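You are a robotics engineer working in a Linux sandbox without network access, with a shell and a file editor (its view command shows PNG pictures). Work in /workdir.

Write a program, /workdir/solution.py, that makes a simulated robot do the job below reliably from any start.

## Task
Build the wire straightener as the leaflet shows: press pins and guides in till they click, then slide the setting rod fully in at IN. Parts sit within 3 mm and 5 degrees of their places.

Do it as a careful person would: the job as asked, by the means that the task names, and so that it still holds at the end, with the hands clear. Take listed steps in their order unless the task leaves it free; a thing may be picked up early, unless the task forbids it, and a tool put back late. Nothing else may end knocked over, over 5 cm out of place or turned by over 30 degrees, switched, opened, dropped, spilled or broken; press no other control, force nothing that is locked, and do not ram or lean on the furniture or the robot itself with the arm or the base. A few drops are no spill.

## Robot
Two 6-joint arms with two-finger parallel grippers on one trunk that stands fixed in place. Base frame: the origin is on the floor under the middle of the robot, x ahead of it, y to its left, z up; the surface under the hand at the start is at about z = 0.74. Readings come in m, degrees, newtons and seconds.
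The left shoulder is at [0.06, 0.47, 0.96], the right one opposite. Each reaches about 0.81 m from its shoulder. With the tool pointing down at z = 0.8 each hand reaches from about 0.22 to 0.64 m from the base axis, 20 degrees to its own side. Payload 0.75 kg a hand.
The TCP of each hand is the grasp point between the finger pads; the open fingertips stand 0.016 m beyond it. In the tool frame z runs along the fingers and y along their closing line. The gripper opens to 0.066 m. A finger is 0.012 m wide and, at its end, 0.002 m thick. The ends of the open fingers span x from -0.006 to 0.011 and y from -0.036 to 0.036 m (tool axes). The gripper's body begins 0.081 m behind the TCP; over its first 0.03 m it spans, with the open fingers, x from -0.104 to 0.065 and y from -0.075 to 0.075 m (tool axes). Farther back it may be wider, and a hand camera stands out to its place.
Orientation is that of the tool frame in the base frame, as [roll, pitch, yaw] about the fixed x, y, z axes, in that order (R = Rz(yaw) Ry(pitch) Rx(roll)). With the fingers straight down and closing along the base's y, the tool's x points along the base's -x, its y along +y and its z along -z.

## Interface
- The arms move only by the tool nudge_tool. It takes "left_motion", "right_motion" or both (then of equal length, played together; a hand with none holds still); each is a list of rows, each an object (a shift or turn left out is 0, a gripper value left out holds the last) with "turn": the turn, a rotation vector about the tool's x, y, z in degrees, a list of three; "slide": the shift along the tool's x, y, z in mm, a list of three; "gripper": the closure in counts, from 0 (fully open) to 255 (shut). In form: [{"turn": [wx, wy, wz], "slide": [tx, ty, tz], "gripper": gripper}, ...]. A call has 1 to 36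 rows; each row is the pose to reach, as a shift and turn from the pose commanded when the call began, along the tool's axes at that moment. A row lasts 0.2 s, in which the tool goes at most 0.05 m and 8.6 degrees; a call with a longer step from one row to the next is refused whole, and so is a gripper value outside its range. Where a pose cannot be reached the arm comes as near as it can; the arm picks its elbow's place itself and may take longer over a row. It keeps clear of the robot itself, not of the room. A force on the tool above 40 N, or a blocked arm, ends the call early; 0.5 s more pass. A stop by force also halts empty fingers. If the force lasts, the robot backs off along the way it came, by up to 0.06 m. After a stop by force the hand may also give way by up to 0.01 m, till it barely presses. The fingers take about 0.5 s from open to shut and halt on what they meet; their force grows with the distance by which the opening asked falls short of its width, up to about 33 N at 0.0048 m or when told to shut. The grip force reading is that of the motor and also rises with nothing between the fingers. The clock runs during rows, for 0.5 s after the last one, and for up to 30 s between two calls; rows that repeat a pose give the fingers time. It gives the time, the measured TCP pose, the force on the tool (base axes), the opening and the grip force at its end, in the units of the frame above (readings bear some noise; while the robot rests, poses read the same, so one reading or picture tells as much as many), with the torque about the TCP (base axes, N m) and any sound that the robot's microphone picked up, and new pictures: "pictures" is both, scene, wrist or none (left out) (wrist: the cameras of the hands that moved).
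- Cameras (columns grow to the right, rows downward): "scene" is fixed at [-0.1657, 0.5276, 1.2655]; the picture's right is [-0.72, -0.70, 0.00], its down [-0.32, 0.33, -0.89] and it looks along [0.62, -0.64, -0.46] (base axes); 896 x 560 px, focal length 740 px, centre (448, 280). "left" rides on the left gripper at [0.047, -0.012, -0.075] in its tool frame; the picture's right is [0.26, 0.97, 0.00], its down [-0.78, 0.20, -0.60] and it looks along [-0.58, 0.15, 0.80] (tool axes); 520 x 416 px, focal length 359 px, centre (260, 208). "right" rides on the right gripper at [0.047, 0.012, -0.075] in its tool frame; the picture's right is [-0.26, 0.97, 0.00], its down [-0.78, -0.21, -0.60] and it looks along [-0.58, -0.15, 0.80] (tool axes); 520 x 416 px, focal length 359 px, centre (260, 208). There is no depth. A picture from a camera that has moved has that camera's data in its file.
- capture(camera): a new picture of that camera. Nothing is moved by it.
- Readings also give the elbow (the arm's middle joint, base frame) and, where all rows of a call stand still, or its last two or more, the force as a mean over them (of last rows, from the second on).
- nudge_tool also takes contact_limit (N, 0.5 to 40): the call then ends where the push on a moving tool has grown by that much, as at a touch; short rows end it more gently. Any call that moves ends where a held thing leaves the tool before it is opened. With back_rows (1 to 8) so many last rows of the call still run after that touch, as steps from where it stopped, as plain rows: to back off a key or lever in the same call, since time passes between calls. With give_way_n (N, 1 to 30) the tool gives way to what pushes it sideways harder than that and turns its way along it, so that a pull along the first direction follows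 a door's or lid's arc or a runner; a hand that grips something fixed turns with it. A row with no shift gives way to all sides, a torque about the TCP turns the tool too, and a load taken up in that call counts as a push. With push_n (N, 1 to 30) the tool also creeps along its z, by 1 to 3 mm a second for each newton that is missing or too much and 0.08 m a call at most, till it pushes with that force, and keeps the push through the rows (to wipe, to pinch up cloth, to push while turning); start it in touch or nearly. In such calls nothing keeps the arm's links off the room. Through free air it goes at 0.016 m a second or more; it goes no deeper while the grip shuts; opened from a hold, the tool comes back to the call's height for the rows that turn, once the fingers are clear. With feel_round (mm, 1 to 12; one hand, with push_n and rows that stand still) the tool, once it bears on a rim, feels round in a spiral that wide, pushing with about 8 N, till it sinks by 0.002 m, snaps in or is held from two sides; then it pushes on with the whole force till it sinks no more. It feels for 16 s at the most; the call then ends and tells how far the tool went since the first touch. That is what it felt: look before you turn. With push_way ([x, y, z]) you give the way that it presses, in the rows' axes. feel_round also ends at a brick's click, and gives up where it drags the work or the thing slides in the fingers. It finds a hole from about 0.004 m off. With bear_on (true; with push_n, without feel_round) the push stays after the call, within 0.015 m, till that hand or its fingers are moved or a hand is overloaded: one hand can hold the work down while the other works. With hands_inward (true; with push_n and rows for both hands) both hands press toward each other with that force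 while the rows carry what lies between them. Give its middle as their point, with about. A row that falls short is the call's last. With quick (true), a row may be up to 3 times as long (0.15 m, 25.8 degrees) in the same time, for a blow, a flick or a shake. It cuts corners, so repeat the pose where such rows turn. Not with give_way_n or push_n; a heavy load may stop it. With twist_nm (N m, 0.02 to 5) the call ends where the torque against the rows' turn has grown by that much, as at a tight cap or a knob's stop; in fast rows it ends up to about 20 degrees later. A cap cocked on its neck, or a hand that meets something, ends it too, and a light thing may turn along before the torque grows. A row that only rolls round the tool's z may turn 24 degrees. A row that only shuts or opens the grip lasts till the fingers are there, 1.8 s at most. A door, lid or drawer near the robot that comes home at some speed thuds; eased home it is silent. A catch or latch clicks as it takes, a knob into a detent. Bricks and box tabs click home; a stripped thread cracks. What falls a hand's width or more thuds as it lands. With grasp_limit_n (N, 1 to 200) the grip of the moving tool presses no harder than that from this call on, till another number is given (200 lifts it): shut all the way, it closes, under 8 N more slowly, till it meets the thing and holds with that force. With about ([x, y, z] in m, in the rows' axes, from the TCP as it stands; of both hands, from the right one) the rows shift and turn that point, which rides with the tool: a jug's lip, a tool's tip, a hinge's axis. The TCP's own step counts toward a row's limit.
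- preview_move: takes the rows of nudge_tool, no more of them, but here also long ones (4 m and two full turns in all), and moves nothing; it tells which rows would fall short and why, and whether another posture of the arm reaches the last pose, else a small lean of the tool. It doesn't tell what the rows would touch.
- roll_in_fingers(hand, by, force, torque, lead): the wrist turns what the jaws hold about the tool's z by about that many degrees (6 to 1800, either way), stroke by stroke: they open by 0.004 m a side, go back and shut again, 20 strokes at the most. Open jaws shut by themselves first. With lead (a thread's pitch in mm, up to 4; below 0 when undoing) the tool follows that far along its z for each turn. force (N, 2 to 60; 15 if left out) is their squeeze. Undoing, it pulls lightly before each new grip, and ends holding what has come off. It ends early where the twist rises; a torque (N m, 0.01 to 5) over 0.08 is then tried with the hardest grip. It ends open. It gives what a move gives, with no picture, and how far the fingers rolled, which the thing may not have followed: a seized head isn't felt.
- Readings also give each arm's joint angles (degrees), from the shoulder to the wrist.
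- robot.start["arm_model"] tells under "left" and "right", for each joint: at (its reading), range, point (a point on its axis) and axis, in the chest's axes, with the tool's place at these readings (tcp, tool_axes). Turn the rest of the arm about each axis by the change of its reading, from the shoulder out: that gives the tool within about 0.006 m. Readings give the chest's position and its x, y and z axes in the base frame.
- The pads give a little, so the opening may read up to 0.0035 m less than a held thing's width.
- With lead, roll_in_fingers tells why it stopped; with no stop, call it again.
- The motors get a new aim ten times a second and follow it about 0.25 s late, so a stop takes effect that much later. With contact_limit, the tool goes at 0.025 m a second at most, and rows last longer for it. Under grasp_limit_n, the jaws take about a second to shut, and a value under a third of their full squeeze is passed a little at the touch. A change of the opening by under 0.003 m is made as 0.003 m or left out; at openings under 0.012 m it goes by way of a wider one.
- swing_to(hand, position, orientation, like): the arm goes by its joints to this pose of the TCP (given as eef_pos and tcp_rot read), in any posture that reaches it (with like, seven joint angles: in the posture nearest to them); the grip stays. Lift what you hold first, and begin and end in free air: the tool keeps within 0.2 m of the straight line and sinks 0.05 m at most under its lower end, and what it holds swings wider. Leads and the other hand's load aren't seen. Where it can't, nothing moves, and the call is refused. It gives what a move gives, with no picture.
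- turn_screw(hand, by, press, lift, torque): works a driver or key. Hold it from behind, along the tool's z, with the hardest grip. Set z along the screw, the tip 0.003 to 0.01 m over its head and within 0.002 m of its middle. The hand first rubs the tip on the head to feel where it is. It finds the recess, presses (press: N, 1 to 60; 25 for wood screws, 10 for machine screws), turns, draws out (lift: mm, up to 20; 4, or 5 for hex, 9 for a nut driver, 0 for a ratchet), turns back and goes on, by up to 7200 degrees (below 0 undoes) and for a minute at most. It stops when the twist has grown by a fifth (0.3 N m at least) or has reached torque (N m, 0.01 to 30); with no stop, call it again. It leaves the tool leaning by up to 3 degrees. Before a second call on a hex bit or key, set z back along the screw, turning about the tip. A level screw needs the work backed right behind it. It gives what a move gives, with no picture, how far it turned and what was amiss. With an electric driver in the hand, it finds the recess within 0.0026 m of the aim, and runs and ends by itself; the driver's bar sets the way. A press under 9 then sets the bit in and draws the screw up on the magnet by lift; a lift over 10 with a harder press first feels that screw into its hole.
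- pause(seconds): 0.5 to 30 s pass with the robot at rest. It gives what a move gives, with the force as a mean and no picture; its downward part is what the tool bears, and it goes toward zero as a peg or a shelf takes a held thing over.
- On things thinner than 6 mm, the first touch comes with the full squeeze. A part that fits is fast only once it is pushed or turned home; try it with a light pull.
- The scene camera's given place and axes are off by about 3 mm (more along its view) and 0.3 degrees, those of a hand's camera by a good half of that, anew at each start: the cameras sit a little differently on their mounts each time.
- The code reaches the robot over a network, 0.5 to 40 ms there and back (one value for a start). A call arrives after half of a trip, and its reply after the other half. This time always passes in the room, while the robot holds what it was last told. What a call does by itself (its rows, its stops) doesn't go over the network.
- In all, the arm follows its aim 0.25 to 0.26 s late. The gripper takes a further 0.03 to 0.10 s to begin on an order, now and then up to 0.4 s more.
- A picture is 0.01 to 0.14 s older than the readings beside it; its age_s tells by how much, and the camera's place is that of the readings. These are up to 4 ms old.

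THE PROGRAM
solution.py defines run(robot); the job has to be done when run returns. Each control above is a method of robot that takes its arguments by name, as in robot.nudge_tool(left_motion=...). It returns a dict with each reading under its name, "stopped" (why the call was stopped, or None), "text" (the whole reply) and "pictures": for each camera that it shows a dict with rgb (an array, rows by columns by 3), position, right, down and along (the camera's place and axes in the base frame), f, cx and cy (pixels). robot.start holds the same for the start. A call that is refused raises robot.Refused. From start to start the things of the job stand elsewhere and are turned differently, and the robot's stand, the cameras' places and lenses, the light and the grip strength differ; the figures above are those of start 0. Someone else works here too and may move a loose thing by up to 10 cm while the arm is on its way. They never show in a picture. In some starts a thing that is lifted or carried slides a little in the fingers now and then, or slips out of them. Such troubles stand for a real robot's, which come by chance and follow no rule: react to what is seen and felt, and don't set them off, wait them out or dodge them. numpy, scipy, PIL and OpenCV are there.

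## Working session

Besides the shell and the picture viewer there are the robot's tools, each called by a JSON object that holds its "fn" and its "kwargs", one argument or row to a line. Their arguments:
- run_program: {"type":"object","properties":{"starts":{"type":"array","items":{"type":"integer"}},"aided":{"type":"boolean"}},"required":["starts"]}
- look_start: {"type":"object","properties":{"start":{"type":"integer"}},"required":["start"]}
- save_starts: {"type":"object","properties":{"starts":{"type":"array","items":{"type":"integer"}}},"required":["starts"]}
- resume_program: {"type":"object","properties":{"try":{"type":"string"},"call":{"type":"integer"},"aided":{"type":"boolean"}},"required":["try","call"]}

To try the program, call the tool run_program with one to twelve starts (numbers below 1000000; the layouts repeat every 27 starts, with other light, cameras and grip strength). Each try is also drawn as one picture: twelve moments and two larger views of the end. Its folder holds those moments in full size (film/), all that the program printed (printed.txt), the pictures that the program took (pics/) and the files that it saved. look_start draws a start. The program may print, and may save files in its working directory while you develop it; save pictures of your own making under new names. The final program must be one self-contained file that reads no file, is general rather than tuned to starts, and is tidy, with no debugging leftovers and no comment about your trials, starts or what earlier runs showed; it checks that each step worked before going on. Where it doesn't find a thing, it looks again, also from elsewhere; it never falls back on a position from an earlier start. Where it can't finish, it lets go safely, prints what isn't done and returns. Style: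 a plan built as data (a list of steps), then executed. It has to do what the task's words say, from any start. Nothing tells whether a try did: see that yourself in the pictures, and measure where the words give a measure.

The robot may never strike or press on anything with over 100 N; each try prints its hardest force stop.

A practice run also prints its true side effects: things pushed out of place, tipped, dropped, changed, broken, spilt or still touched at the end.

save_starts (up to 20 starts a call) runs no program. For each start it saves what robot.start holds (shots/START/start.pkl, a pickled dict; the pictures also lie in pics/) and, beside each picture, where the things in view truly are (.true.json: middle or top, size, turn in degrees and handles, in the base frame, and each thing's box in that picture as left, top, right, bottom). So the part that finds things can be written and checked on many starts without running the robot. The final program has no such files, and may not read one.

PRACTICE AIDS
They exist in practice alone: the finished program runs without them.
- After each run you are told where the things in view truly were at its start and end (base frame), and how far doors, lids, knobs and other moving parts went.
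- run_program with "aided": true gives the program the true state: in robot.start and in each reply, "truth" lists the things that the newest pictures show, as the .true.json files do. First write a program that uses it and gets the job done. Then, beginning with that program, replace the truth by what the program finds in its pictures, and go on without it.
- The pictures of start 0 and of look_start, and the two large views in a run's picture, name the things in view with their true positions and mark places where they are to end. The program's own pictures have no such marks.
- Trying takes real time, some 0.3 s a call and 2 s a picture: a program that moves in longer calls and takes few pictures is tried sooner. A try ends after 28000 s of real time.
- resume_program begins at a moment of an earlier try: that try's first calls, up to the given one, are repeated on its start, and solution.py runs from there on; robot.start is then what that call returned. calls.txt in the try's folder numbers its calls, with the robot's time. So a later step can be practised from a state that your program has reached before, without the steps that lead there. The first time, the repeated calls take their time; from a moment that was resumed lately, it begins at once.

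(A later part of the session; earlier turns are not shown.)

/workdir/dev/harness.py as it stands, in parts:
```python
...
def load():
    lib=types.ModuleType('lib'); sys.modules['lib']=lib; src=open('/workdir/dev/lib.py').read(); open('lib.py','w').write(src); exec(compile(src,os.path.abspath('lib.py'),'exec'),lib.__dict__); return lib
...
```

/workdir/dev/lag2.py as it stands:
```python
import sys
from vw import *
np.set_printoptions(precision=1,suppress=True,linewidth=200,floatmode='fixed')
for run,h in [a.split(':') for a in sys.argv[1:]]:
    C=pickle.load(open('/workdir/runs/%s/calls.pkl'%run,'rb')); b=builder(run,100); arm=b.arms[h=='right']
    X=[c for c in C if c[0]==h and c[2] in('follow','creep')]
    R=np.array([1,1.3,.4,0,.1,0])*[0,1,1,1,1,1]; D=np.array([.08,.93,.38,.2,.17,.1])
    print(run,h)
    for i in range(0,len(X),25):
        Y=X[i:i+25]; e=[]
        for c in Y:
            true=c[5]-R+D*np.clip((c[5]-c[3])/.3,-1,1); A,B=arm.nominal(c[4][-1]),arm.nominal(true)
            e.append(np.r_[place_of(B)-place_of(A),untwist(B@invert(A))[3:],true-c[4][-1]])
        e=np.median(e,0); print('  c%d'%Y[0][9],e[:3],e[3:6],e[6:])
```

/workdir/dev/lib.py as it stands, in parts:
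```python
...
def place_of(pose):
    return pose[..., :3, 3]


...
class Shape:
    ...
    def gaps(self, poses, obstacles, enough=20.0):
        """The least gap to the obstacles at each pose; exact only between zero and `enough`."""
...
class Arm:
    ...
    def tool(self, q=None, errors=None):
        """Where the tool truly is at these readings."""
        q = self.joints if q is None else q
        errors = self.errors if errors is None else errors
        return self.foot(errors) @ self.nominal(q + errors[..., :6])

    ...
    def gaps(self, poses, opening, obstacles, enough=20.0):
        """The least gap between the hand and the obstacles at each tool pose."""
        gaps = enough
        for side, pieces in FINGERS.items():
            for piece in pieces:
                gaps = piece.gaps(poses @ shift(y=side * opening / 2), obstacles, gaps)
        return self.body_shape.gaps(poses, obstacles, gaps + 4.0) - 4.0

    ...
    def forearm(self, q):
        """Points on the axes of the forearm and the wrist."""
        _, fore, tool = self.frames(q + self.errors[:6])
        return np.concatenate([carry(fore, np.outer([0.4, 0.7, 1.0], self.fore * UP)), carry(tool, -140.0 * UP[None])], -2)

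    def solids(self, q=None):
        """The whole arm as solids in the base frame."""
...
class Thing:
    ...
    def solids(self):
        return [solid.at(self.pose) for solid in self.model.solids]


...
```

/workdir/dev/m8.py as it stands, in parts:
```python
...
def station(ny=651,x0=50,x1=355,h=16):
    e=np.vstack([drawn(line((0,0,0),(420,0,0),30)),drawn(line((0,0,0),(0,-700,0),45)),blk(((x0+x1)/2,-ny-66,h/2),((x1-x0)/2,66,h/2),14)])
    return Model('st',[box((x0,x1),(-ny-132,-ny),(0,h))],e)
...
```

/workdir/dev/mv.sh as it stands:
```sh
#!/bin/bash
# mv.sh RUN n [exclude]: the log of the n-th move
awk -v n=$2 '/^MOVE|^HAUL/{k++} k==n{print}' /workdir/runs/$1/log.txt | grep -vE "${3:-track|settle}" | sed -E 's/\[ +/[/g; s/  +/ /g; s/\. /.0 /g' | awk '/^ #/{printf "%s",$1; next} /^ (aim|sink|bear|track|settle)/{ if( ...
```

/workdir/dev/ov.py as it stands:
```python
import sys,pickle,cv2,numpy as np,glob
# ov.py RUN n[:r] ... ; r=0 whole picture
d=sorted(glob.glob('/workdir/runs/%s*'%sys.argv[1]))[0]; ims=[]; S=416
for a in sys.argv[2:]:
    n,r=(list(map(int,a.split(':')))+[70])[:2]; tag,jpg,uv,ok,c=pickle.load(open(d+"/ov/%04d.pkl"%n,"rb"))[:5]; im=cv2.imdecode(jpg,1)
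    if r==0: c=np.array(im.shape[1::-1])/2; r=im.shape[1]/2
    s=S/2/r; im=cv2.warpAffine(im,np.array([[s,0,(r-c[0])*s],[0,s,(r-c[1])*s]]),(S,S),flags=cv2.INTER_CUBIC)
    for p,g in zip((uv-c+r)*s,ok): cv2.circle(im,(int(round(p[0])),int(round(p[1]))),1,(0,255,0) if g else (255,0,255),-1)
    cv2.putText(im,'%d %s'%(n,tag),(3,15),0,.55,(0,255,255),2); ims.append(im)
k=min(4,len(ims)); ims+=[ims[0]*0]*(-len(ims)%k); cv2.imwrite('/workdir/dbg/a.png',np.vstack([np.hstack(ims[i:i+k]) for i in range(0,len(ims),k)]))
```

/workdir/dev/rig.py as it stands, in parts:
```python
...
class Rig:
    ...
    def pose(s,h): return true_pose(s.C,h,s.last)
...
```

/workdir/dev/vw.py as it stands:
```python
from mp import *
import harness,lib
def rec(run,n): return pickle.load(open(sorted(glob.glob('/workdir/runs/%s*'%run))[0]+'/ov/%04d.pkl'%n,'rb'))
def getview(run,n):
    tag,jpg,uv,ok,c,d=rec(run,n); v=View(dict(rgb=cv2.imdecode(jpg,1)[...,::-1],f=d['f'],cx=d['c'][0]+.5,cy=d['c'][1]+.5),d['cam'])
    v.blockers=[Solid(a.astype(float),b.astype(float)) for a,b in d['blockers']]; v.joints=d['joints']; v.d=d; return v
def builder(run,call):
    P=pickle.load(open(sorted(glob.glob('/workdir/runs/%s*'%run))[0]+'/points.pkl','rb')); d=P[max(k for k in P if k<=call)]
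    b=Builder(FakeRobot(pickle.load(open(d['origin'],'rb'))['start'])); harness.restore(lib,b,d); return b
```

View /workdir/dbg/a.png

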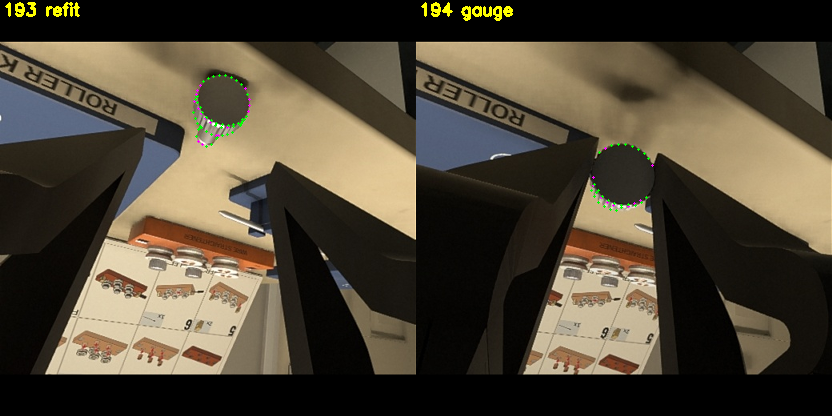

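```bash
cd /workdir/dev; cat > carry.py <<'E'
import sys
from vw import *
H=[]
for d in sorted(glob.glob('/workdir/runs/02[01]*')):
    run=d.split('/')[-1]; C=pickle.load(open(d+'/calls.pkl','rb')); b=builder(run,100); n=0
    for l in open(d+'/log.txt'):
        if '#' in l and ' c' in l and l.strip().startswith('#'): n=int(l.split(' c')[-1])
        if l.startswith('MOVE'): mv=l.strip()
        if 'left the tool' in l and 'STOPPED' in l or 'thud' in l:
            c=[c for c in C if c[9]>n][0]; arm=b.arms[c[0]=='right']
            print(run,mv[:50],l.strip()[:40],place_of(arm.tool(c[3])).round(),'->',place_of(arm.tool(c[5])).round(),'edge',b.scene.station.pose[0,3].round())
E
python carry.py; for a in "020_start4 5" "020_start6 1" "020_start20 6" "021_start7 5" "020_start25 14" "021_start25 14" "021_start5 10" "020_start20 10"; do ./mv.sh $a "track|settle|search|bed|CHECK|#" 200 | head -12; done
```

```text
020_start13 MOVE pin right [ 391.  -156.9  763.8] final worth  [STOPPED stopped in row 5 (right hand):  [ 391. -154.  821.] -> [ 391. -154.  821.] edge 237.0
021_start4 MOVE rod right [398.4  26.5 769.8] [ 413.3 -209.7  [heard: thud, thud] [ 418. -207.  809.] -> [ 418. -208.  791.] edge 292.0
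021_start5 MOVE guide left [458.7 -57.8 746.4] final worth 10 [STOPPED stopped in row 5 (left hand): t [446. -18. 786.] -> [446. -18. 786.] edge 293.0
021_start7 MOVE pin left [319.9  19.9 748.9] final worth 16.0 [heard: thud, thud] [299.  12. 785.] -> [299.  16. 932.] edge 288.0
021_start7 MOVE pin left [319.9  19.9 748.9] final worth 16.0 [STOPPED stopped in row 5 (left hand): t [299.  12. 785.] -> [299.  16. 932.] edge 288.0

MOVE bush right [483.7 -10.3 750.0 ] final worth 19.1 tilt 20 t 252 
 refit bush [-4.1 -2.5 -0.4] 0.09 81 
SETBACK Missing [483.7 -10.3 750.0 ] 
POINT c164 t288 ('bush', 1) done 3 


MOVE bush left [414.2 327.9 750.0 ] final worth 19.2 tilt 15 t 63 
 refit bush [0.1 7.9 0.1] 0.08 64 
SETBACK Missing [414.2 327.9 750.0 ] 
POINT c38 t125 ('bush', 0) done 0 


MOVE roller right [379.2 67.5 763.7] final worth 15.5 tilt 20 t 327 
 refit roller [-2.4 0.3 0.1] 0.23 91 
SETBACK Missing [379.2 67.5 763.7] 
POINT c209 t361 ('roller', 5) done 5 


MOVE bush left [589.6 267.9 748.1] final worth 13.2 tilt 29 t 268 
 refit bush [0.0 0.0 0.] 0.00 0 
SETBACK Missing [589.6 267.9 748.1] 
POINT c162 t302 ('bush', 1) done 4 


MOVE pin right [320.8 -60.6 748.9] final worth 13.7 tilt 24 t 752 
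 refit pin [-0.6 0.7 -1.0 ] 0.80 68 
 gripped 20.7 of 21.6 from 37.6 [-0.4 -0.4 0.3] 
 gauge [-2.5 0.2 -2.9 0.1 -0.1 0.1] 0.66 0.69 50 
SETBACK Setback the pin has slid in the fingers 
 gauge [-0.1 -0.1 0.0 -0.1 -0.1 -0.1] 0.63 0.62 50 
 gauge [0.5 -0.0 -0.9 -0.1 -0.5 -0.1] 0.69 0.69 50 
 sink 2.3 lag -0.34 | 2.1 lag -0.13 | 1.7 lag 0.09 | 1.8 lag 0.22
 refit pin [-0.6 0.3 -0.3] 0.77 67 
POINT c505 t818 ('pin', 10) done 12 


MOVE pin right [461.0 -28.2 749.0 ] final worth 13.5 tilt 26 t 770 
 refit pin [-0.5 -0.0 -1.3] 0.76 69 
 gripped 20.7 of 21.6 from 37.6 [-0.7 -1.7 1.5] 
 gauge [-3.6 -0.2 -4.7 -0.6 0.9 -0.8] 0.70 0.72 50 
SETBACK Setback the pin has slid in the fingers 
 gauge [0.4 0.3 -0.6 0.0 0.1 0.1] 0.75 0.75 49 
 gauge [-0.1 -0.2 0.1 -0.1 -0.3 -0.1] 0.82 0.80 48 
 sink 1.5 lag -0.56 | 1.3 lag -0.36 | 1.3 lag -0.17 | 1.2 lag 0.07 | 1.3 lag 0.11 | 1.0 lag 0.36
 refit pin [1.5 1.1 -0.5] 0.73 67 
POINT c535 t842 ('pin', 10) done 12 


MOVE roller left [632.4 160.3 755.2] [469.7 -26.4 747.5] worth 17.3 tilt 25 t 541 
 refit roller [-1.1 0.5 0.1] 0.74 86 
 gripped 33.1 of 34.0 from 44.0 [0.5 -0.5 1.4] 
 gauge [-0.3 -0.3 0.7 0.4 0.6 -0.2] 0.67 0.68 85 
SETBACK Setback the roller has slid in the fingers 
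 gauge [0.0 -0.1 -0.1 0.0 0.1 -0.0 ] 0.69 0.70 85 
 gauge [0.1 0.1 -0.0 0.0 0.1 -0.0 ] 0.75 0.76 84 
 sink 1.5 lag -0.02 | 1.4 lag 0.14 | 1.4 lag 0.27
 refit roller [-1.1 1.1 0.4] 0.68 84 
POINT c360 t607 ('roller', 8) done 9 


MOVE roller left [498.1 125.6 747.7] [390.7 13.6 763.5] worth 18.3 tilt 4 t 504 
 refit roller [0.7 0.8 -0.5] 0.84 92 
 gripped 32.6 of 34.0 from 54.0 [1.3 -1.9 1.3] 
 gauge [-0.2 0.1 0.6 0.3 0.4 -0.0 ] 0.78 0.79 92 
SETBACK Setback the roller has slid in the fingers 
 gauge [-0.0 0.0 0.2 0.1 0.3 -0.0 ] 0.78 0.77 93 
 gauge [0.0 0.1 0.0 -0.4 -0.0 0.0 ] 0.79 0.79 92 
 sink 1.6 lag 0.11 | 1.1 lag 0.26
 refit roller [-0.1 -0.2 -0.7] 0.84 92 
POINT c330 t570 ('roller', 6) done 8 
```

```bash
cd /workdir/dev; for k in 18 19 25; do ./mv.sh 021_start4 $k "search|CHECK" 600 | head -24; done
```

```text
HAUL right [551.9 -83.8 762.0 ] 26.11 -> [535.3 -78.5 762.0 ] 63.26 
 bed [-0.4 0.5 -0.5 0.1 0.1 -0.1] 0.65 237 #230
 track [3.3 2.2 1.0 ] [-0.3 -0.2 0.2 0.5 -0.5 -0.6] [-9.1, -8.7, 1.9] | [1.7 1.8 0.0 ] [-0.4 -0.2 0.1 0.6 -0.6 -0.7] [-8.7, -7.3, 2.9] | [0.1 0.9 1.4] [-0.4 -0.4 0.4 0.5 -0.7 -0.6] [-10.5, -8.9, 1.9]
 settle [0.1 0.9 1.4]
 gripped 20.3 of 21.6 from 37.6 [0.1 0.9 1.4] 
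 track [-0.9 -8.8 2.5] [0.4 -0.2 0.3 0.3 0.0 -0.5] [17.4, 13.9, -5.3] | [-1.5 -17.1 2.7] [1.0 -0.5 0.5 0.7 0.1 -0.6] [17.4, 10.3, -7.4] | [1.2 -19.8 0.5] [1.0 -0.5 0.5 0.9 -0.1 -0.4] [18.5, 8.1, -7.1] | [3.6 -19.8 -1.9] [1.0 -0.5 0.5 0.9 0.2 -0.2] [22.5, 12.7, -8.9] | [3.8 -17.8 -2.5] [1.0 -0.5 0.5 1.3 0.3 -0.5] [15.2, 5.1, -5.7]
 bed [1.4 7.1 1.2 0.0 0.4 -8.6] 0.41 216 #231
SETBACK Setback the bed is not where it was 
 refind bed [0.5 8.1 0.7 -0.0 0.0 -9.6] 0.18 1719 
 bed [-0.0 -0.1 -0.4 -0.1 0.1 0.0 ] 0.72 591 #232
 bed [-0.2 0.4 -0.1 0.3 0.1 -0.1] 0.67 562 #233
 bed [0.4 -0.0 0.3 0.3 -0.1 0.0 ] 0.74 578 #234#235#236#237
REVIEW missing [0, 0, 0, 0, 0] bed [530.9 -78.6 762.0 ] 38.17 
POINT c739 t1051 ('guide', 16) done 15 


HAUL right [530.9 -78.6 762.0 ] 38.17 -> [523.9 -75.0 762.0 ] 85.81 
 bed [-0.2 0.2 -0.2 0.3 0.2 -0.1] 0.62 240 #238
 track [2.7 2.4 1.7] [-0.1 -0.2 0.2 -0.0 -0.3 -0.1] [-10.3, -8.0, 1.6] | [-1.3 1.7 0.4] [-0.2 -0.3 0.3 0.2 -0.2 -0.2] [0.4, -0.6, 2.6] | [1.3 0.6 1.3] [-0.3 -0.5 0.5 0.3 -0.6 -0.3] [-10.5, -9.5, 1.4]
 settle [1.3 0.6 1.3]
 gripped 20.5 of 21.6 from 37.6 [1.3 0.6 1.3] 
 track [-0.8 -9.4 2.5] [0.5 -0.4 0.5 0.1 0.1 -0.1] [17.3, 11.9, -2.3] | [2.1 -13.0 0.2] [1.0 -0.5 0.5 0.5 -0.2 -0.2] [14.1, 9.1, -6.3] | [3.2 -13.7 -0.8] [1.0 -0.5 0.5 0.9 -0.0 -0.3] [15.8, 6.5, -3.6] | [2.7 -6.3 -1.2] [1.0 -0.5 0.5 1.0 0.2 -0.4] [1.8, -2.3, -4.0] | [-0.2 -1.4 -0.1] [1.0 -0.5 0.5 1.1 0.0 -0.5] [-4.7, -5.8, -3.0]
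 bed [1.0 0.2 1.8 0.3 0.4 -0.4] 0.33 228 #239
SETBACK Setback the bed is not where it was 
 refind bed [-11.6 14.4 -0.1 0.0 0.0 1.7] 0.23 1758 
 bed [-0.0 -0.1 -0.5 0.2 0.1 0.1] 0.65 553 #240
 bed [-0.1 -0.1 -0.1 -0.2 -0.0 -0.1] 0.74 609 #241
 bed [0.2 -0.1 0.2 0.5 0.2 0.1] 0.71 597 #242#243#244#245
REVIEW missing [0, 0, 0, 0, 0] bed [500.4 -73.2 762.0 ] 57.89 
POINT c759 t1098 ('guide', 16) done 15 


MOVE rod right [398.4 26.5 769.8] [413.3 -209.7 762.5] worth 20.4 tilt 20 t 1385 
 refit rod [0.2 -0.2 -0.4] 0.69 59 #294
 track [-1.6 0.8 0.7] [-0.1 -0.4 0.5 0.0 -0.5 0.1] [4.2, 10.1, -0.9] | [-2.2 0.6 -1.0 ] [-0.2 -0.5 0.5 0.0 -0.5 0.2] [-2.4, -4.0, 2.4] | [-0.0 -0.8 0.1] [-0.2 -0.5 0.5 0.0 -0.8 0.2] [-4.4, -7.4, 1.2]
 settle [-0.0 -0.8 0.1]
 gripped 11.4 of 13.0 from 33.0 [-0.0 -0.8 0.1] 
 gauge [-1.2 -0.0 0.9 -0.0 0.5 -0.0 ] 0.79 0.80 43 #295
 gauge [0.5 0.2 -1.3 0.0 1.0 0.0 ] 0.67 0.60 45 #296
 track [-1.2 2.0 -1.5] [-0.1 -0.2 0.5 0.0 -0.6 -0.2] [2.0, 0.9, 2.2] | [-0.3 1.5 -1.4] [-0.2 -0.1 0.5 -0.0 -0.5 -0.2] [2.4, 0.8, 2.5]
 sink 5.7 lag -0.02 | 4.0 lag -0.07 | 3.7 lag 0.06 | 2.9 lag 0.20
 [heard: thud, thud] 
 refit rod [-0.8 0.9 -0.2] 0.35 55 #297
SETBACK Missing [411.3 -209.7 763.1] 
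 refind bed [0.4 -0.6 -0.0 -0.0 0.1 -0.2] 0.68 1991 
 bed [-0.2 -0.1 -0.0 -0.1 0.3 -0.2] 0.68 566 #298
 bed [-0.1 0.2 0.1 0.3 0.2 0.1] 0.68 733 #299
 bed [0.7 0.2 0.7 -0.2 -0.2 0.1] 0.72 694 #300
REVIEW missing [1, 0, 0, 0, 0] bed [500.6 -73.1 762.0 ] 57.85 
REVIEW missing [1, 0, 0, 0, 0] bed [500.6 -73.1 762.0 ] 57.85 
POINT c1012 t1532 ('rod', 17) done 17 
SETBACK Missing [500.6 -73.1 762.0 ] 
 refind bed [0.2 0.1 -0.5 -0.0 0.0 0.1] 0.67 2063 
 bed [-1.3 0.5 0.6 0.4 0.5 -0.2] 0.68 674 #301
 bed [-0.3 -0.2 0.2 0.2 0.3 0.2] 0.67 683 #302
```

```bash
cd /workdir/dev; ./mv.sh 021_start25 14 "search|bed|CHECK" 300 | head -8; ./mv.sh 020_start25 14 "search|bed|CHECK" 300 | head -8; grep -h -A1 "gripped 2[01]" ../runs/02[01]*/log.txt | grep gauge | awk '{print}' | sed -E 's/[][]//g' | awk '{printf "(%s %s) ",$2,$4}'; n=$(awk '/^MOVE/{k++} k==14' ../runs/021_start25/log.txt | grep "#" | head -1 | sed -E 's/ +#([0-9]+).*/\1/'); python ov.py 021_start25 $n:100 $((n+1)):100 $((n+2)):100; cp ../dbg/a.png ../dbg/b.png; python ov.py 021_start4 294:0 296:0 297:0; python -c "
import cv2,numpy as np
cv2.imwrite('../dbg/a.png',np.vstack([cv2.imread('../dbg/b.png'),cv2.imread('../dbg/a.png')]))"
```

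```text
MOVE pin right [461.0 -28.2 749.0 ] final worth 13.5 tilt 26 t 770 
 refit pin [-0.5 -0.0 -1.3] 0.76 69 #199
 track [3.0 1.5 2.2] [0.1 -0.2 0.0 -0.1 -0.1 0.2] [-8.1, -5.6, 2.2] | [0.6 0.9 0.7] [0.2 -0.3 0.1 -0.1 -0.2 0.2] [-7.6, -6.3, 2.9] | [1.5 0.3 0.6] [0.2 -0.4 0.2 0.0 -0.4 0.2] [-7.7, -6.5, 2.6]
 settle [1.5 0.3 0.6] | [-0.7 -1.7 1.5]
 gripped 20.7 of 21.6 from 37.6 [-0.7 -1.7 1.5] 
 gauge [-3.6 -0.2 -4.7 -0.6 0.9 -0.8] 0.70 0.72 50 #200
SETBACK Setback the pin has slid in the fingers 

MOVE pin right [320.8 -60.6 748.9] final worth 13.7 tilt 24 t 752 
 refit pin [-0.6 0.7 -1.0 ] 0.80 68 #173
 track [1.8 1.3 0.6] [0.1 0.0 -0.3 -0.3 0.1 0.2] [-4.1, -4.1, 2.8] | [1.1 0.6 -0.3] [0.2 0.0 -0.3 -0.0 -0.0 0.0 ] [-3.9, -5.3, 2.4] | [1.9 0.7 0.6] [0.2 -0.0 -0.3 0.3 -0.1 -0.1] [-5.2, -5.6, 2.8]
 settle [1.9 0.7 0.6] | [-1.5 -1.4 1.1] | [-0.4 -0.4 0.3]
 gripped 20.7 of 21.6 from 37.6 [-0.4 -0.4 0.3] 
 gauge [-2.5 0.2 -2.9 0.1 -0.1 0.1] 0.66 0.69 50 #174
SETBACK Setback the pin has slid in the fingers 
(-0.7 0.4) (-0. -0.5) (0. -0.1) (0.2 -0.1) (-0.7 0.1) (-0.1 0.3) (-2.9 -2.6) (-0.3 0.7) (-1.2 2.2) (-1. 1.1) (-0.2 -0.6) (-0.9 1.8) (0.7 -0.3) (-2.5 -2.9) (-2.4 -2.8) (0. -0.1) (1. -0.6) (-0. 0.3) (0.4 0.3) (0.5 -0.2) (0.1 0.8) (-0.2 0.8) (-1.5 0.5) (-0.7 0.7) (-0. -0.2) (-0.5 0.2) (-1.3 1.5) (0. 0.3) (-0.5 1.4) (0.5 -1.1) (-0.2 0.3) (-4.3 -2.7) (0.7 1.1) (0. 0.3) (0.3 -0.2) (-0.6 -0.3) (0.8 0.1) (-0.2 -1.1) (-0.3 0.8) (-1.3 0.2) (-0. 0.6) (-2.8 -2.9) (-7.9 -7.) (0.9 -2.1) (-1.1 1.4) (0.4 -0.) (-3.6 -4.7) (-1. 0.2) (-0.5 -0.1) (0.6 0.7) (-1.1 0.2) (-0.7 1.8) (0.3 0.) (0.8 -0.1) (-0.2 0.4) (-0.7 -0.3) (0.3 -0.3) (-0.2 0.5) (1.4 0.5) (-2.4 -4.4) (0. 1.) (-0.3 -0.2) (-0.3 0.) (-1.2 0.6) (0.4 -0.) (0.1 -0.8) (-0.2 0.3) 
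```

View /workdir/dbg/a.png

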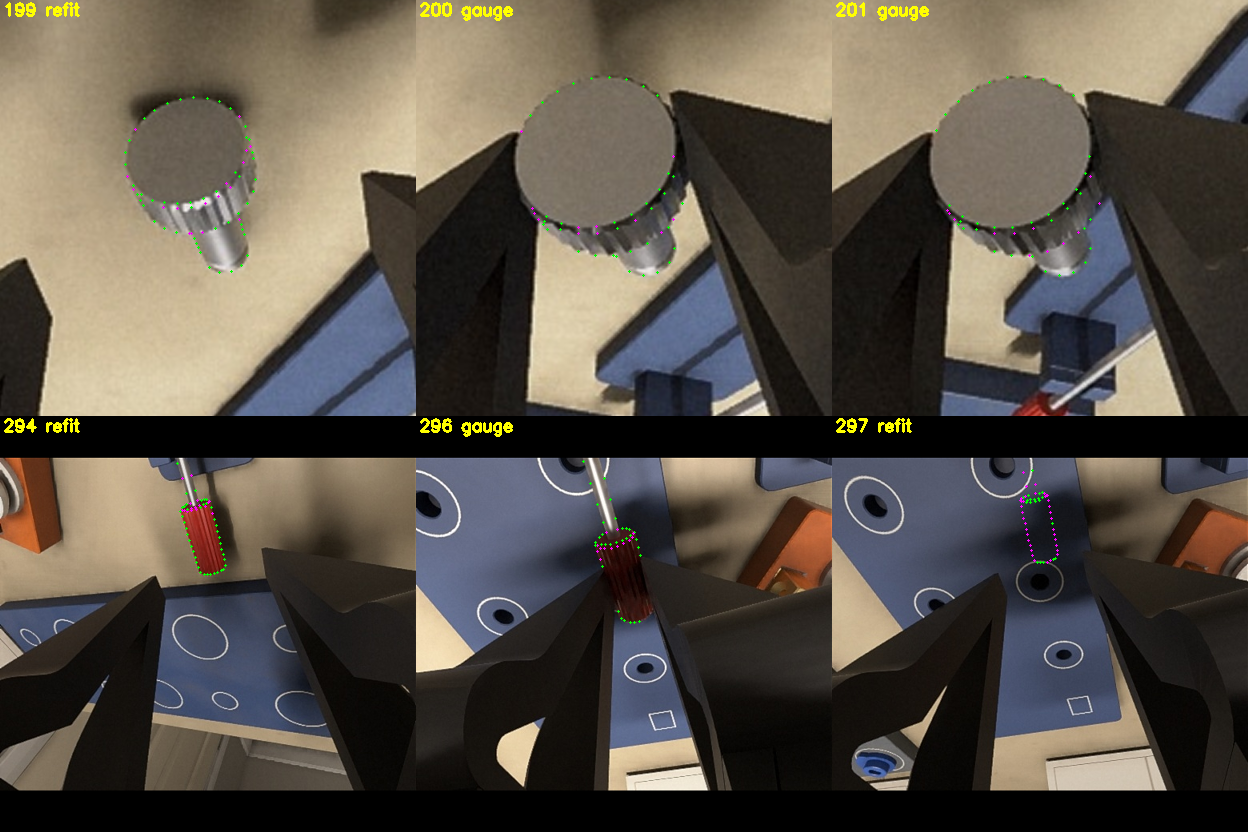

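```bash
cd /workdir/dev; for k in 19 21 22 25; do ./mv.sh 021_start5 $k "search|settle|cross|gauge|bed |aim" 330 | head -64; done
```

```text
HAUL right [582.0 -119.0 762.] -102.56 -> [539.7 -120.8 762.0 ] -93.29 #316
 track [4.2 -0.9 1.5] [0.1 -0.0 -0.3 -0.1 0.0 0.1] [-9.0, -6.0, 2.2] | [0.9 0.2 1.0 ] [0.1 -0.2 -0.0 -0.1 -0.3 0.0 ] [-9.5, -6.7, 1.7] | [1.3 0.3 0.2] [0.1 -0.1 -0.4 -0.0 -0.0 0.1] [-10.5, -6.9, 2.2]
 gripped 20.4 of 21.6 from 41.6 [1.3 0.3 0.2] 
 track [0.2 -3.8 1.1] [0.2 -0.1 -0.1 -0.3 0.4 0.4] [17.5, 11.3, -7.5] | [0.3 -5.0 1.1] [0.4 -0.3 0.1 -0.3 0.7 0.5] [19.0, 12.9, -7.2] | [1.4 -3.5 0.1] [0.6 -0.3 0.1 -0.4 0.7 0.8] [18.0, 11.2, -6.5] | [1.5 -3.4 0.1] [0.8 -0.4 0.1 -0.1 0.7 0.5] [18.1, 11.0, -7.8] | [1.6 -2.4 0.0 ] [0.9 -0.5 0.2 -0.0 0.6 0.5] [17.8, 10.7, -7.5]#317
 hauled [549.6 -122.7 762.0 ] -85.06 
POINT c774 t1164 ('guide', 16) done 15 


MOVE guide right [626.9 -248.5 746.0 ] [389.7 63.6 762.0 ] worth 14.6 tilt 15 t 1236 
 refit guide [8.9 0.1 1.0 ] 0.81 67 #331
SETBACK Setback the guide lies otherwise than thought #332#333#334
 CHECK guide [1.9 0.8 1.1] 0.30 135 3 #335#336#337
POINT c837 t1267 ('guide', 15) done 16 


MOVE guide right [635.8 -248.4 746.4] [339.7 -136.4 746.0 ] worth 14.4 tilt 16 t 1267 
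 refit guide [-9.2 0.3 0.1] 0.84 84 #338
SETBACK Setback the guide lies otherwise than thought #339#340#341
 CHECK guide [1.7 0.8 0.3] 0.29 202 3 #342#343#344
POINT c850 t1305 ('guide', 15) done 16 


MOVE guide left [458.7 -57.2 746.1] final worth 6.7 tilt 30 t 1388 
 refit guide [0.3 -0.3 -1.5] 0.72 84 #356
 track [-2.5 -1.4 3.1] [0.1 -0.4 0.4 0.2 -0.2 -0.2] [-7.2, 8.2, 2.8] | [-1.3 1.2 1.7] [0.0 -0.5 0.3 0.3 -0.1 -0.2] [-6.5, 7.4, 2.9] | [-0.6 -0.3 -1.3] [0.0 -0.3 0.0 0.3 0.0 -0.1] [-7.8, 8.6, 3.1]
 gripped 17.3 of 17.6 from 33.6 [-0.6 -0.3 -1.3] #357#358#359#360#361#362#363
 ENTRY [-2.1 -2.4 -5.0 ] [-2.8 -2.2 -4.0 ] [-2.2 -1.6 -4.8] 
 sink 12.2 lag -0.57 | 11.9 lag -0.42 | 6.4 lag -0.58 | 6.6 lag -0.41 | 4.0 lag -0.24 | 2.8 lag -0.14 | 1.2 lag -0.06 | 0.9 lag 0.04 | -0.9 lag 0.15
 LANDED guide [0.3 -0.1 -3.5] tilt 60 
 bear 2 [0.5 -0.2 -6.4] [-5.0, 1.4, 5.5]
 SUNK 6.4 of 6.5 #364#365
 CHECK guide [1.0 0.4 1.2] 0.71 158 2 #366#367
POINT c921 t1442 ('guide', 15) done 16 #368
 sink 6.0 lag -1.11 | 4.2 lag -1.34 | 4.0 lag -1.14 | 3.7 lag -1.13 | 3.5 lag -0.98 | 3.3 lag -0.95 | 3.2 lag -0.79 | 3.1 lag -0.56 | 2.9 lag -0.50 | 2.8 lag -0.28 | 2.8 lag -0.15 | 2.7 lag 0.25
 PRESSED 0.4 of 1.0 0 
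SETBACK Setback the guide was not heard to go home #369#370#371
 CHECK guide [1.1 0.4 2.0 ] 0.69 186 3 #372#373#374
POINT c952 t1497 done 17 #375
 sink 8.2 lag -1.79 | 6.3 lag -1.91 | 4.6 lag -1.75 | 4.0 lag -1.52 | 3.7 lag -1.34 | 3.8 lag -1.13 | 3.7 lag -1.00 | 3.1 lag -0.65 | 3.2 lag -0.56 | 3.0 lag -0.32 | 2.9 lag -0.15 | 2.9 lag -0.04 | 2.8 lag 0.13 | 2.7 lag 0.32
 PRESSED -0.7 of 0.0 0 
POINT c979 t1530 done 17 #376
 sink 3.9 lag -1.19 | 3.3 lag -1.16 | 3.3 lag -0.97 | 3.2 lag -0.87 | 3.2 lag -0.65 | 3.1 lag -0.55 | 3.1 lag -0.22 | 3.0 lag -0.03 | 3.0 lag 0.07 | 3.0 lag 0.09 | 2.8 lag 0.24
 bear 4 [2.5 2.3 1.0 ] [-10.7, -6.1, 14.3] | 8 [2.7 2.3 0.8] [-1.3, -1.9, 20.1] | 12 [2.7 2.2 0.7] [-10.1, -7.8, 22.8] | 16 [2.7 2.2 0.6] [-7.8, -5.7, 26.0] | 20 [2.9 2.2 0.6] [-10.0, -5.1, 28.3] | 24 [3.0 2.3 0.4] [3.6, 0.0, 37.2] | 28 [3.0 2.2 0.4] [-8.2, -5.9, 37.5] | 31 [3.0 2.3 0.4] [-3.1, -2.8, 39.7]
 PRESSED -0.4 of 0.0 0 
 [STOPPED stopped in row 1 (right hand): the force on the tool passed its limit at 40 N (the readings are from after the stop); the commanded pose is now the measured one] 
SETBACK Setback stopped in row 1 (right hand): the force on the tool passed its limit at 40 N (the readings are from after the stop); the commanded pose is now the measured one 
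 RESYNC lag [-0.1 14.2 1.2 1.0 -0.6 -0.7] moved [-0.1 -0.9 1.6 0.0 -1.7 -0.2] #377#378#379
POINT c1019 t1584 done 17 #380
 sink 12.8 lag -0.53 | 12.6 lag -0.29 | 11.6 lag -0.19 | 7.5 lag -0.30 | 4.5 lag -0.46 | 4.1 lag -0.20 | 3.1 lag -0.12 | 2.7 lag -0.09 | 2.3 lag 0.03 | 2.3 lag 0.24
 bear 4 [1.7 1.3 0.0 ] [0.9, 1.3, 14.1] | 8 [1.7 1.3 0.0 ] [3.1, 3.4, 15.9] | 12 [1.6 1.3 -0.1] [3.9, 3.9, 20.5] | 16 [1.5 1.2 -0.2] [2.4, 2.2, 23.4] | 20 [1.6 1.1 -0.3] [-3.4, -2.4, 27.4] | 24 [1.7 1.1 -0.4] [4.8, 4.0, 32.4] | 28 [1.7 1.0 -0.5] [-0.5, -0.7, 33.3] | 31 [1.6 0.9 -0.5] [-6.1, -4.0, 35.5]
 PRESSED 0.5 of 0.0 0 
POINT c1044 t1612 done 17 #381
 sink 8.6 lag -0.15 | 7.7 lag 0.10 | 2.7 lag -0.01 | 2.6 lag 0.12 | 2.3 lag 0.15 | 2.4 lag 0.39
 bear 4 [1.3 0.3 -0.1] [3.2, 0.7, 14.0] | 8 [1.2 0.2 -0.2] [-10.8, -7.5, 18.7] | 12 [1.1 0.0 -0.3] [-8.2, -4.6, 20.1] | 16 [1.0 -0.1 -0.4] [-9.7, -5.8, 24.2] | 20 [1.3 -0.1 -0.6] [-1.0, 0.0, 31.0] | 24 [1.1 -0.2 -0.7] [-8.0, -5.7, 30.3] | 28 [1.3 -0.2 -1.1] [1.5, 0.8, 38.7]
 [STOPPED stopped in row 2 (right hand): the force on the tool passed its limit at 44 N (the readings are from after the stop); the commanded pose is now the measured one] 
SETBACK Setback stopped in row 2 (right hand): the force on the tool passed its limit at 44 N (the readings are from after the stop); the commanded pose is now the measured one 
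 RESYNC lag [0.1 0.2 -1.7 2.4 1.2 -0.8] moved [-0.1 -0.1 0.4 0.0 -0.3 -0.1] #382#383#384
POINT c1069 t1645 done 17 #385
 sink 11.4 lag -0.32 | 11.2 lag -0.10 | 7.3 lag 0.02 | 5.3 lag 0.10 | 2.9 lag 0.09 | 2.7 lag 0.27
 bear 4 [0.7 -0.8 0.4] [-9.2, -5.9, 10.7] | 8 [1.2 -0.9 0.2] [-4.6, -3.3, 16.8] | 12 [1.2 -0.9 0.2] [-6.9, -4.7, 19.4] | 16 [1.4 -0.9 -0.1] [1.2, -0.4, 27.0] | 20 [1.3 -1.0 -0.2] [-1.9, -3.0, 30.0] | 24 [1.3 -1.0 -0.2] [0.8, -1.7, 32.9] | 28 [1.3 -1.0 -0.3] [0.8, -1.2, 36.6] | 31 [1.1 -1.1 -0.3] [-11.0, -8.6, 35.2]
 PRESSED 0.3 of 0.0 0 
POINT c1095 t1674 done 17 #386
 sink 4.7 lag -0.42 | 4.9 lag -0.28 | 4.0 lag -0.10 | 3.2 lag 0.20
 bear 4 [1.5 -0.4 1.2] [-6.7, -5.9, 8.3]
 [heard: snap] 
 bear 8 [1.6 0.8 0.3] [-4.4, -4.8, 11.8]
 PRESSED -0.3 of 0.0 1 
POINT c1109 t1690 done 17 
POINT c1109 t1690 ('rod', 17) done 17 
```

```bash
cd /workdir/dev; ./mv.sh 021_start5 25 "search|settle|cross|gauge|bed |sink|bear" 500 | sed -n 11,22p; for k in 26 27 28; do ./mv.sh 021_start5 $k "search|settle|cross|gauge|bed \[|aim" 230 | head -44; done; python ov.py 021_start5 331:70 338:70 368:0 375:0
```

```text
 CHECK guide [1.0 0.4 1.2] 0.71 158 2 #366#367
POINT c921 t1442 ('guide', 15) done 16 #368
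 aim [-0.5 -5.1] -9.9 2.4 | [0.4 -1.6] -1.1 0.3 | [0.8 -1.1] -1.3 0.5 | [0.8 0.6] -3.2 0.8
 PRESSED 0.4 of 1.0 0 
SETBACK Setback the guide was not heard to go home #369#370#371
 CHECK guide [1.1 0.4 2.0 ] 0.69 186 3 #372#373#374
POINT c952 t1497 done 17 #375
 aim [-2.7 -4.2] -8.6 2.7 | [0.4 -1.3] -2.5 0.7 | [3.2 1.1] -2.3 0.6 | [-4.0 -3.3] -18.7 1.8 | [-0.9 -3.7] -12.2 0.6 | [2.5 1.6] -7.8 1.5 | [-0.0 1.] -6.8 0.3
 PRESSED -0.7 of 0.0 0 
POINT c979 t1530 done 17 #376
 aim [-3.2 -4.1] -13.8 1.5 | [1.3 -0.4] -2.6 0.5 | [1.4 -0.0 ] -2.6 0.6 | [0.7 0.5] -3.1 0.5
 PRESSED -0.4 of 0.0 0 

MOVE rod left [397.1 -19.8 769.8] final worth 17.2 tilt 22 t 1690 
 refit rod [-1.0 2.2 -0.6] 0.68 112 #387
 track [2.1 -1.6 2.6] [0.0 -0.2 -0.0 -0.1 -0.1 0.0 ] [-4.1, 6.9, 2.4] | [0.8 1.2 1.0 ] [0.1 -0.3 0.2 -0.0 -0.2 -0.0 ] [-4.2, 7.3, 1.5] | [1.0 1.4 0.2] [0.1 -0.4 0.3 0.1 -0.4 -0.1] [-4.5, 7.2, 2.0]
 gripped 11.5 of 13.0 from 33.0 [1.0 1.4 0.2] #388#389
 [right hand out of reach, approached as far as the arm can: row 28 (row 28: the arm would meet the robot's body; short by 0.027 m and 6.0 degrees)] 
SETBACK Setback the right arm fell short #390#391
 track [0.3 0.1 0.9] [-0.0 -0.1 0.2 0.1 -0.1 -0.2] [3.2, -2.5, 1.6] | [0.5 0.5 -0.7] [-0.1 -0.1 0.1 0.3 0.1 -0.2] [-0.5, 0.5, 2.2]
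 sink 2.1 lag -0.30 | -1.3 lag -0.59
 refit rod [4.3 -2.8 -0.3] 0.66 116 #392
 RESYNC lag [-0.0 2.4 -2.1 -1.1 -0.3 -0.4] moved [0.0 0.6 -1.2 2.4 -2.2 -1.3] #393#394#395
POINT c1140 t1760 ('rod', 17) done 17 


HAUL right [549.3 -123.3 762.0 ] -85.35 -> [524.7 -121.4 762.0 ] -90.00 #396
 track [-1.3 1.2 3.6] [0.0 -0.2 -0.1 0.0 0.0 0.0 ] [-7.3, -4.7, 1.7] | [-0.1 0.4 -1.2] [0.1 -0.1 -0.1 0.0 -0.0 0.0 ] [-4.0, -2.5, 2.0] | [-0.4 -0.2 1.3] [0.0 -0.1 -0.2 0.0 0.0 0.0 ] [-7.3, -3.8, 2.3]
 gripped 20.4 of 21.6 from 41.6 [-0.4 -0.2 1.3] 
 track [4.2 0.8 1.9] [0.2 -0.2 0.1 -0.1 0.6 0.0 ] [20.6, 11.4, -5.7] | [3.7 3.3 1.7] [0.5 -0.4 0.3 -0.1 0.7 -0.1] [20.4, 11.1, -6.6] | [3.0 5.3 1.8] [0.8 -0.4 0.3 0.1 0.8 -0.2] [19.6, 9.4, -5.9] | [3.1 6.8 1.7] [1.0 -0.5 0.2 0.5 0
 hauled [536.1 -128.3 762.0 ] -95.09 
POINT c1156 t1787 ('rod', 17) done 17 


MOVE rod left [524.0 122.9 762.8] final worth 9.6 tilt 18 t 1787 
 refit rod [-0.1 -0.3 -0.5] 0.61 116 #398
 track [2.5 -0.3 2.0 ] [0.1 -0.4 0.5 0.0 -0.2 -0.1] [2.5, -0.9, 1.4] | [2.7 -2.8 7.3] [0.1 -0.5 0.3 0.1 -0.1 -0.3] [10.2, -5.9, -1.2] | [-0.1 -0.7 2.1] [0.1 -0.5 0.3 0.2 -0.1 -0.3] [8.2, -4.7, -0.7]
 gripped 11.5 of 13.0 from 29.0 [-0.4 0.4 1.5] #399#400#401#402#403#404
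 track [2.6 -3.8 3.4] [0.1 -0.2 -0.2 -0.3 0.2 0.4] [-7.7, 3.1, 2.2]#405#406#407 | [-0.6 1.2 -2.6] [0.1 0.1 -0.5 -0.3 0.3 0.3] [-6.8, 3.9, 0.6]#408#409#410 | [2.1 -0.4 0.3] [0.1 0.0 -0.5 -0.1 0.3 0.3] [-6.1, 2.4, 2.4]#411#412#413 |
 [heard: pop] 
 track [3.5 0.9 -1.3] [0.5 -0.3 0.2 0.2 -0.7 -0.3] [-17.4, 20.2, 8.5]#445#446 | [0.7 1.1 -0.1] [0.6 -0.3 0.2 0.1 -0.7 -0.1] [-12.0, 12.2, 6.0] | [-0.9 0.5 0.0 ] [0.5 -0.2 0.0 0.1 -0.3 0.0 ] [-10.5, 12.3, 4.5]#447#448#449#450
 CHECK rod [-0.3 0.6 0.1] 0.66 126 2 #451#452
POINT c1233 t1890 done 18 
SETBACK Setback no free way for the left arm 
SETBACK Setback no free way for the left arm 
SETBACK Setback no free way for the left arm 
SETBACK Setback no free way for the left arm 
GAVE UP 
END cpu 264 sim 1890 calls 1233 
```

View /workdir/dbg/a.png

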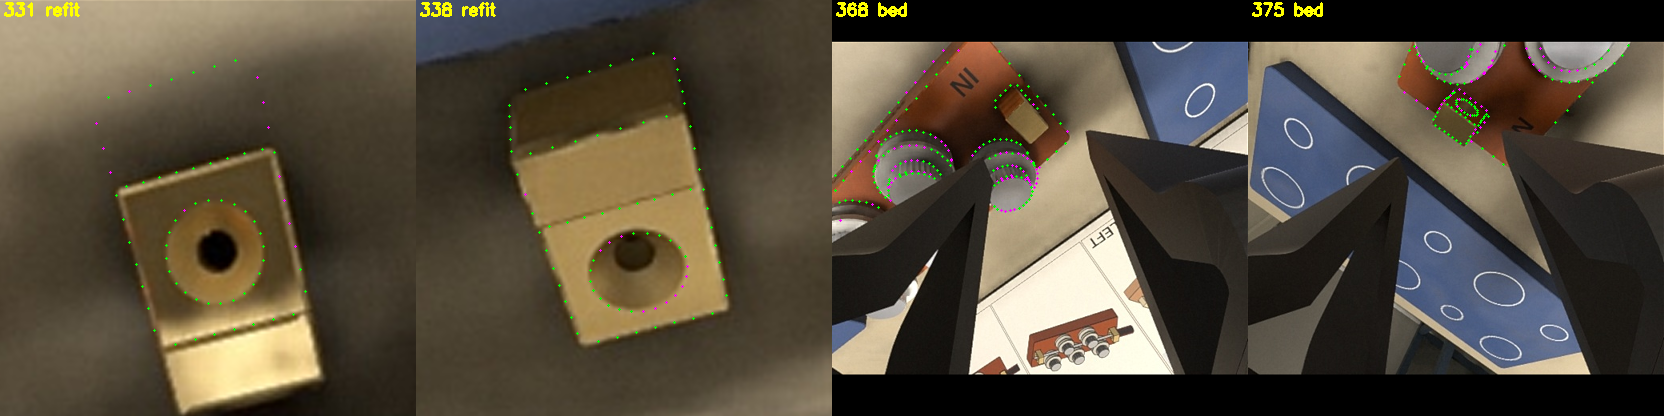

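```bash
cd /workdir/dev; ./mv.sh 021_start25 21 "search|settle|bed \[|CHECK" 330 | head -36; python lag2.py 021_start25:left | tail -5; python - <<'E'
import sys
from vw import *
run='021_start5'; C=pickle.load(open('/workdir/runs/%s/calls.pkl'%run,'rb')); b=builder(run,1110); arm=b.arms[1]
for c in C:
    if 1118<c[9]<1124 and c[0]=='right':
        print(c[9],c[2],c[3].round(),'->',c[4].round(),c[5].round())
        for q in (c[5],c[4][-1]): print('  tool',place_of(arm.tool(q)).round(),'fore',arm.forearm(q).round().tolist(),'gap',arm.gaps(arm.tool(q)[None],66,[TRUNK],99),'minx',[s.corners[s.corners[:,0].argmin()].round().tolist() for s in arm.solids(q)[4:8]])
E
grep -h "out of reach" ../runs/*/log.txt | cut -c1-170 | sort | uniq -c | sort -rn | head
```

```text
MOVE guide left [343.4 -124.0 746.1] final worth 10.5 tilt 40 t 1189 
 refit guide [-0.0 -0.0 0.9] 0.88 84 #285
 track [4.2 0.3 1.4] [0.1 -0.2 -0.0 0.0 -0.1 0.2] [-5.6, 7.9, 2.3] | [2.4 -1.8 0.9] [0.1 -0.1 -0.4 0.1 0.0 0.1] [-5.3, 8.0, 3.0] | [1.3 1.4 -0.6] [0.2 -0.1 -0.4 0.2 0.0 0.1] [-7.5, 9.3, 3.6]
 gripped 17.4 of 17.6 from 33.6 [1.3 1.4 -0.6] 
 gauge [-4.2 0.1 -3.1 -0.2 -0.2 0.2] 0.88 0.87 59 #286
 gauge [-7.0 -0.0 -8.5 -0.3 16.5 0.3] 0.69 0.99 14 #287#288
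 post across 0.92 shown 0.95 at 230 room 45 of 227 
 aim [0.8 -2.8] -7.0 0.3 | [1.1 0.1] -8.3 0.5
 gauge [0.1 -0.6 -1.5 -0.1 0.0 -0.0 ] 0.77 0.87 19 #289
 cross 0.00 [59 88 104 114 116 115 113 110 100 84 56] [-2.0 0.2 0.6] 0.81 17 0.30 69 #290#291
 ENTRY [-1.8 0.6 -10.1] [-1.8 0.6 -10.1] 
 aim [1.0 -0.8] -10.1 0.7 | [0.0 -0.9] -10.5 0.8 | [-0.6 -1.2] -10.4 0.7 | [-1.1 -1.5] -10.3 0.7 | [-1.6 -1.7] -10.0 0.7 | [-1.5 -1.8] -10.0 0.6 | [-1.5 -1.7] -10.0 0.6 | [-1.5 -1.7] -9.9 0.3 | [-1.4 -1.7] -9.9 0.3 | [-1.2 -1.6] -9.8 0.5 | [-1.1 -1.4] -10.0 0.5 | [-1.0 -1.3] -9.9 0.5
 sink 10.4 lag -0.22 | 9.6 lag -0.09 | 9.2 lag -0.06 | 9.1 lag 0.14 | 9.0 lag 0.33
 LANDED guide [3.5 1.3 6.4] tilt 34 
 gauge [-0.2 0.2 1.9 -0.0 -0.0 0.1] 0.86 0.86 16 #292
 cross 0.00 [55 88 116 129 127 126 128 126 114 94 63] [0.2 0.9 1.7] 0.85 15 0.40 62 #293#294
 ENTRY [-2.2 -0.1 -4.3] [-2.2 -0.1 -4.3] 
 aim [-1.3 -1.6] -4.8 0.2 | [-0.8 -0.9] -4.8 0.2
 gauge [-0.2 0.0 0.4 0.0 -0.0 -0.1] 0.83 0.91 16 #295
 cross 0.00 [60 87 109 121 119 120 123 120 111 95 64] [-0.8 0.2 2.7] 0.87 14 0.34 56 #296#297
 ENTRY [-1.9 -0.0 -4.2] [-1.9 -0.0 -4.2] 
 aim [-0.6 -0.6] -4.2 0.5 | [-0.2 -0.4] -4.6 0.6
 sink 6.7 lag -0.61 | 6.8 lag -0.39 | 6.7 lag -0.16 | 6.7 lag 0.06 | 6.6 lag 0.21
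 LANDED guide [1.8 0.1 4.0 ] tilt 34 
 gauge [0.1 -0.0 -0.2 0.0 -0.0 -0.0 ] 0.83 0.91 14 #298
 cross 0.00 [60 87 104 114 115 112 108 106 97 82 55] [-1.3 1.5 1.6] 0.84 14 0.29 64 #299#300
 ENTRY [-1.7 -0.0 -4.3] [-1.7 -0.0 -4.3] 
 aim [-0.6 -1.0 ] -4.7 0.3
 gauge [-0.5 0.0 0.9 -0.1 0.0 0.1] 0.90 0.99 14 #301
 cross -3.00 [56 84 108 124 124 120 116 119 115 96 63] [0.5 1.3 2.1] 0.90 14 0.35 65 #302#303
 ENTRY [-1.4 -1.6 -4.7] [-1.4 -1.6 -4.7] 
 aim [-0.0 -2.2] -4.7 6.0 | [-1.3 -1.9] -5.8 0.4 | [-1.7 -2.1] -5.7 0.2 | [-1.7 -2.1] -5.7 0.2 | [-0.3 -1.1] -5.5 0.6 | [1.0 -0.6] -5.6 0.5 | [1.4 -0.3] -5.9 0.5 | [1.3 -0.2] -6.1 0.5 | [0.2 -0.0 ] -6.4 0.5
 sink 8.8 lag -0.52 | 8.7 lag -0.30 | 7.6 lag -0.17 | 6.6 lag -0.08 | 6.5 lag 0.07 | 6.4 lag 0.21
 LANDED guide [2.6 1.1 3.8] tilt 37 
 gauge [0.8 0.0 -1.5 -0.0 0.0 0.0 ] 0.82 0.82 14 #304
  c799 [1.8 8.0 3.8] [0.4 0.1 0.3] [-0.7 -0.6  0.3 -0.6  0.1  0.0]
  c844 [-0.1  6.3 -8.9] [0.7 0.8 0.0] [-0.5  0.7  0.3 -0.3  0.3 -0.1]
  c890 [ 0.1  0.8 -1.4] [ 0.3  0.0 -0.1] [-0.0  0.1 -0.0 -0.3  0.1 -0.0]
  c937 [1.4 1.1 1.8] [-0.0 -0.2 -0.2] [-0.1 -0.3  0.1 -0.1  0.0 -0.3]
  c1000 [ 0.5  2.4 -0.2] [ 0.2 -0.1 -0.2] [-0.2 -0.1  0.2 -0.2 -0.0 -0.3]
1120 post [  8.  -9. 108.   0.  80.  -0.] -> [[  8. -10. 108.   0.  80.   0.]] [  8.  -9. 108.   0.  80.  -0.]
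  tool [ 369. -430. 1016.] fore [[191.0, -453.0, 1246.0], [279.0, -441.0, 1231.0], [367.0, -430.0, 1216.0], [367.0, -430.0, 1156.0]] gap [99.] minx [[333.0, -358.0, 1090.0], [301.0, -409.0, 1101.0], [401.0, -399.0, 1121.0], [341.0, -408.0, 1128.0]]
  tool [ 369. -428. 1024.] fore [[186.0, -453.0, 1249.0], [274.0, -441.0, 1236.0], [362.0, -429.0, 1223.0], [363.0, -429.0, 1163.0]] gap [99.] minx [[330.0, -356.0, 1135.0], [299.0, -407.0, 1106.0], [398.0, -398.0, 1154.0], [337.0, -406.0, 1223.0]]
1121 follow [  8.  -9. 108.   0.  80.  -0.] -> [[  72.   50.   94. -114.   80.  -65.]
 [  75.   52.   94. -118.   80.  -67.]
 [  76.   54.   93. -121.   80.  -69.]] [  73.   51.   94. -114.   80.  -65.]
  tool [388. -16. 873.] fore [[159.0, -145.0, 1002.0], [174.0, -96.0, 928.0], [188.0, -47.0, 853.0], [247.0, -38.0, 859.0]] gap [76.23] minx [[268.0, 43.0, 839.0], [283.0, -2.0, 903.0], [263.0, -55.0, 788.0], [185.0, -13.0, 859.0]]
  tool [357.  18. 863.] fore [[142.0, -137.0, 988.0], [154.0, -90.0, 912.0], [165.0, -43.0, 836.0], [222.0, -25.0, 844.0]] gap [45.61] minx [[233.0, 56.0, 817.0], [249.0, 20.0, 885.0], [241.0, -24.0, 803.0], [157.0, -9.0, 838.0]]
      1       [right hand out of reach, approached as far as the arm can: row 28 (row 28: the arm would meet the robot's body; short by 0.027 m and 6.0 degrees)]
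```

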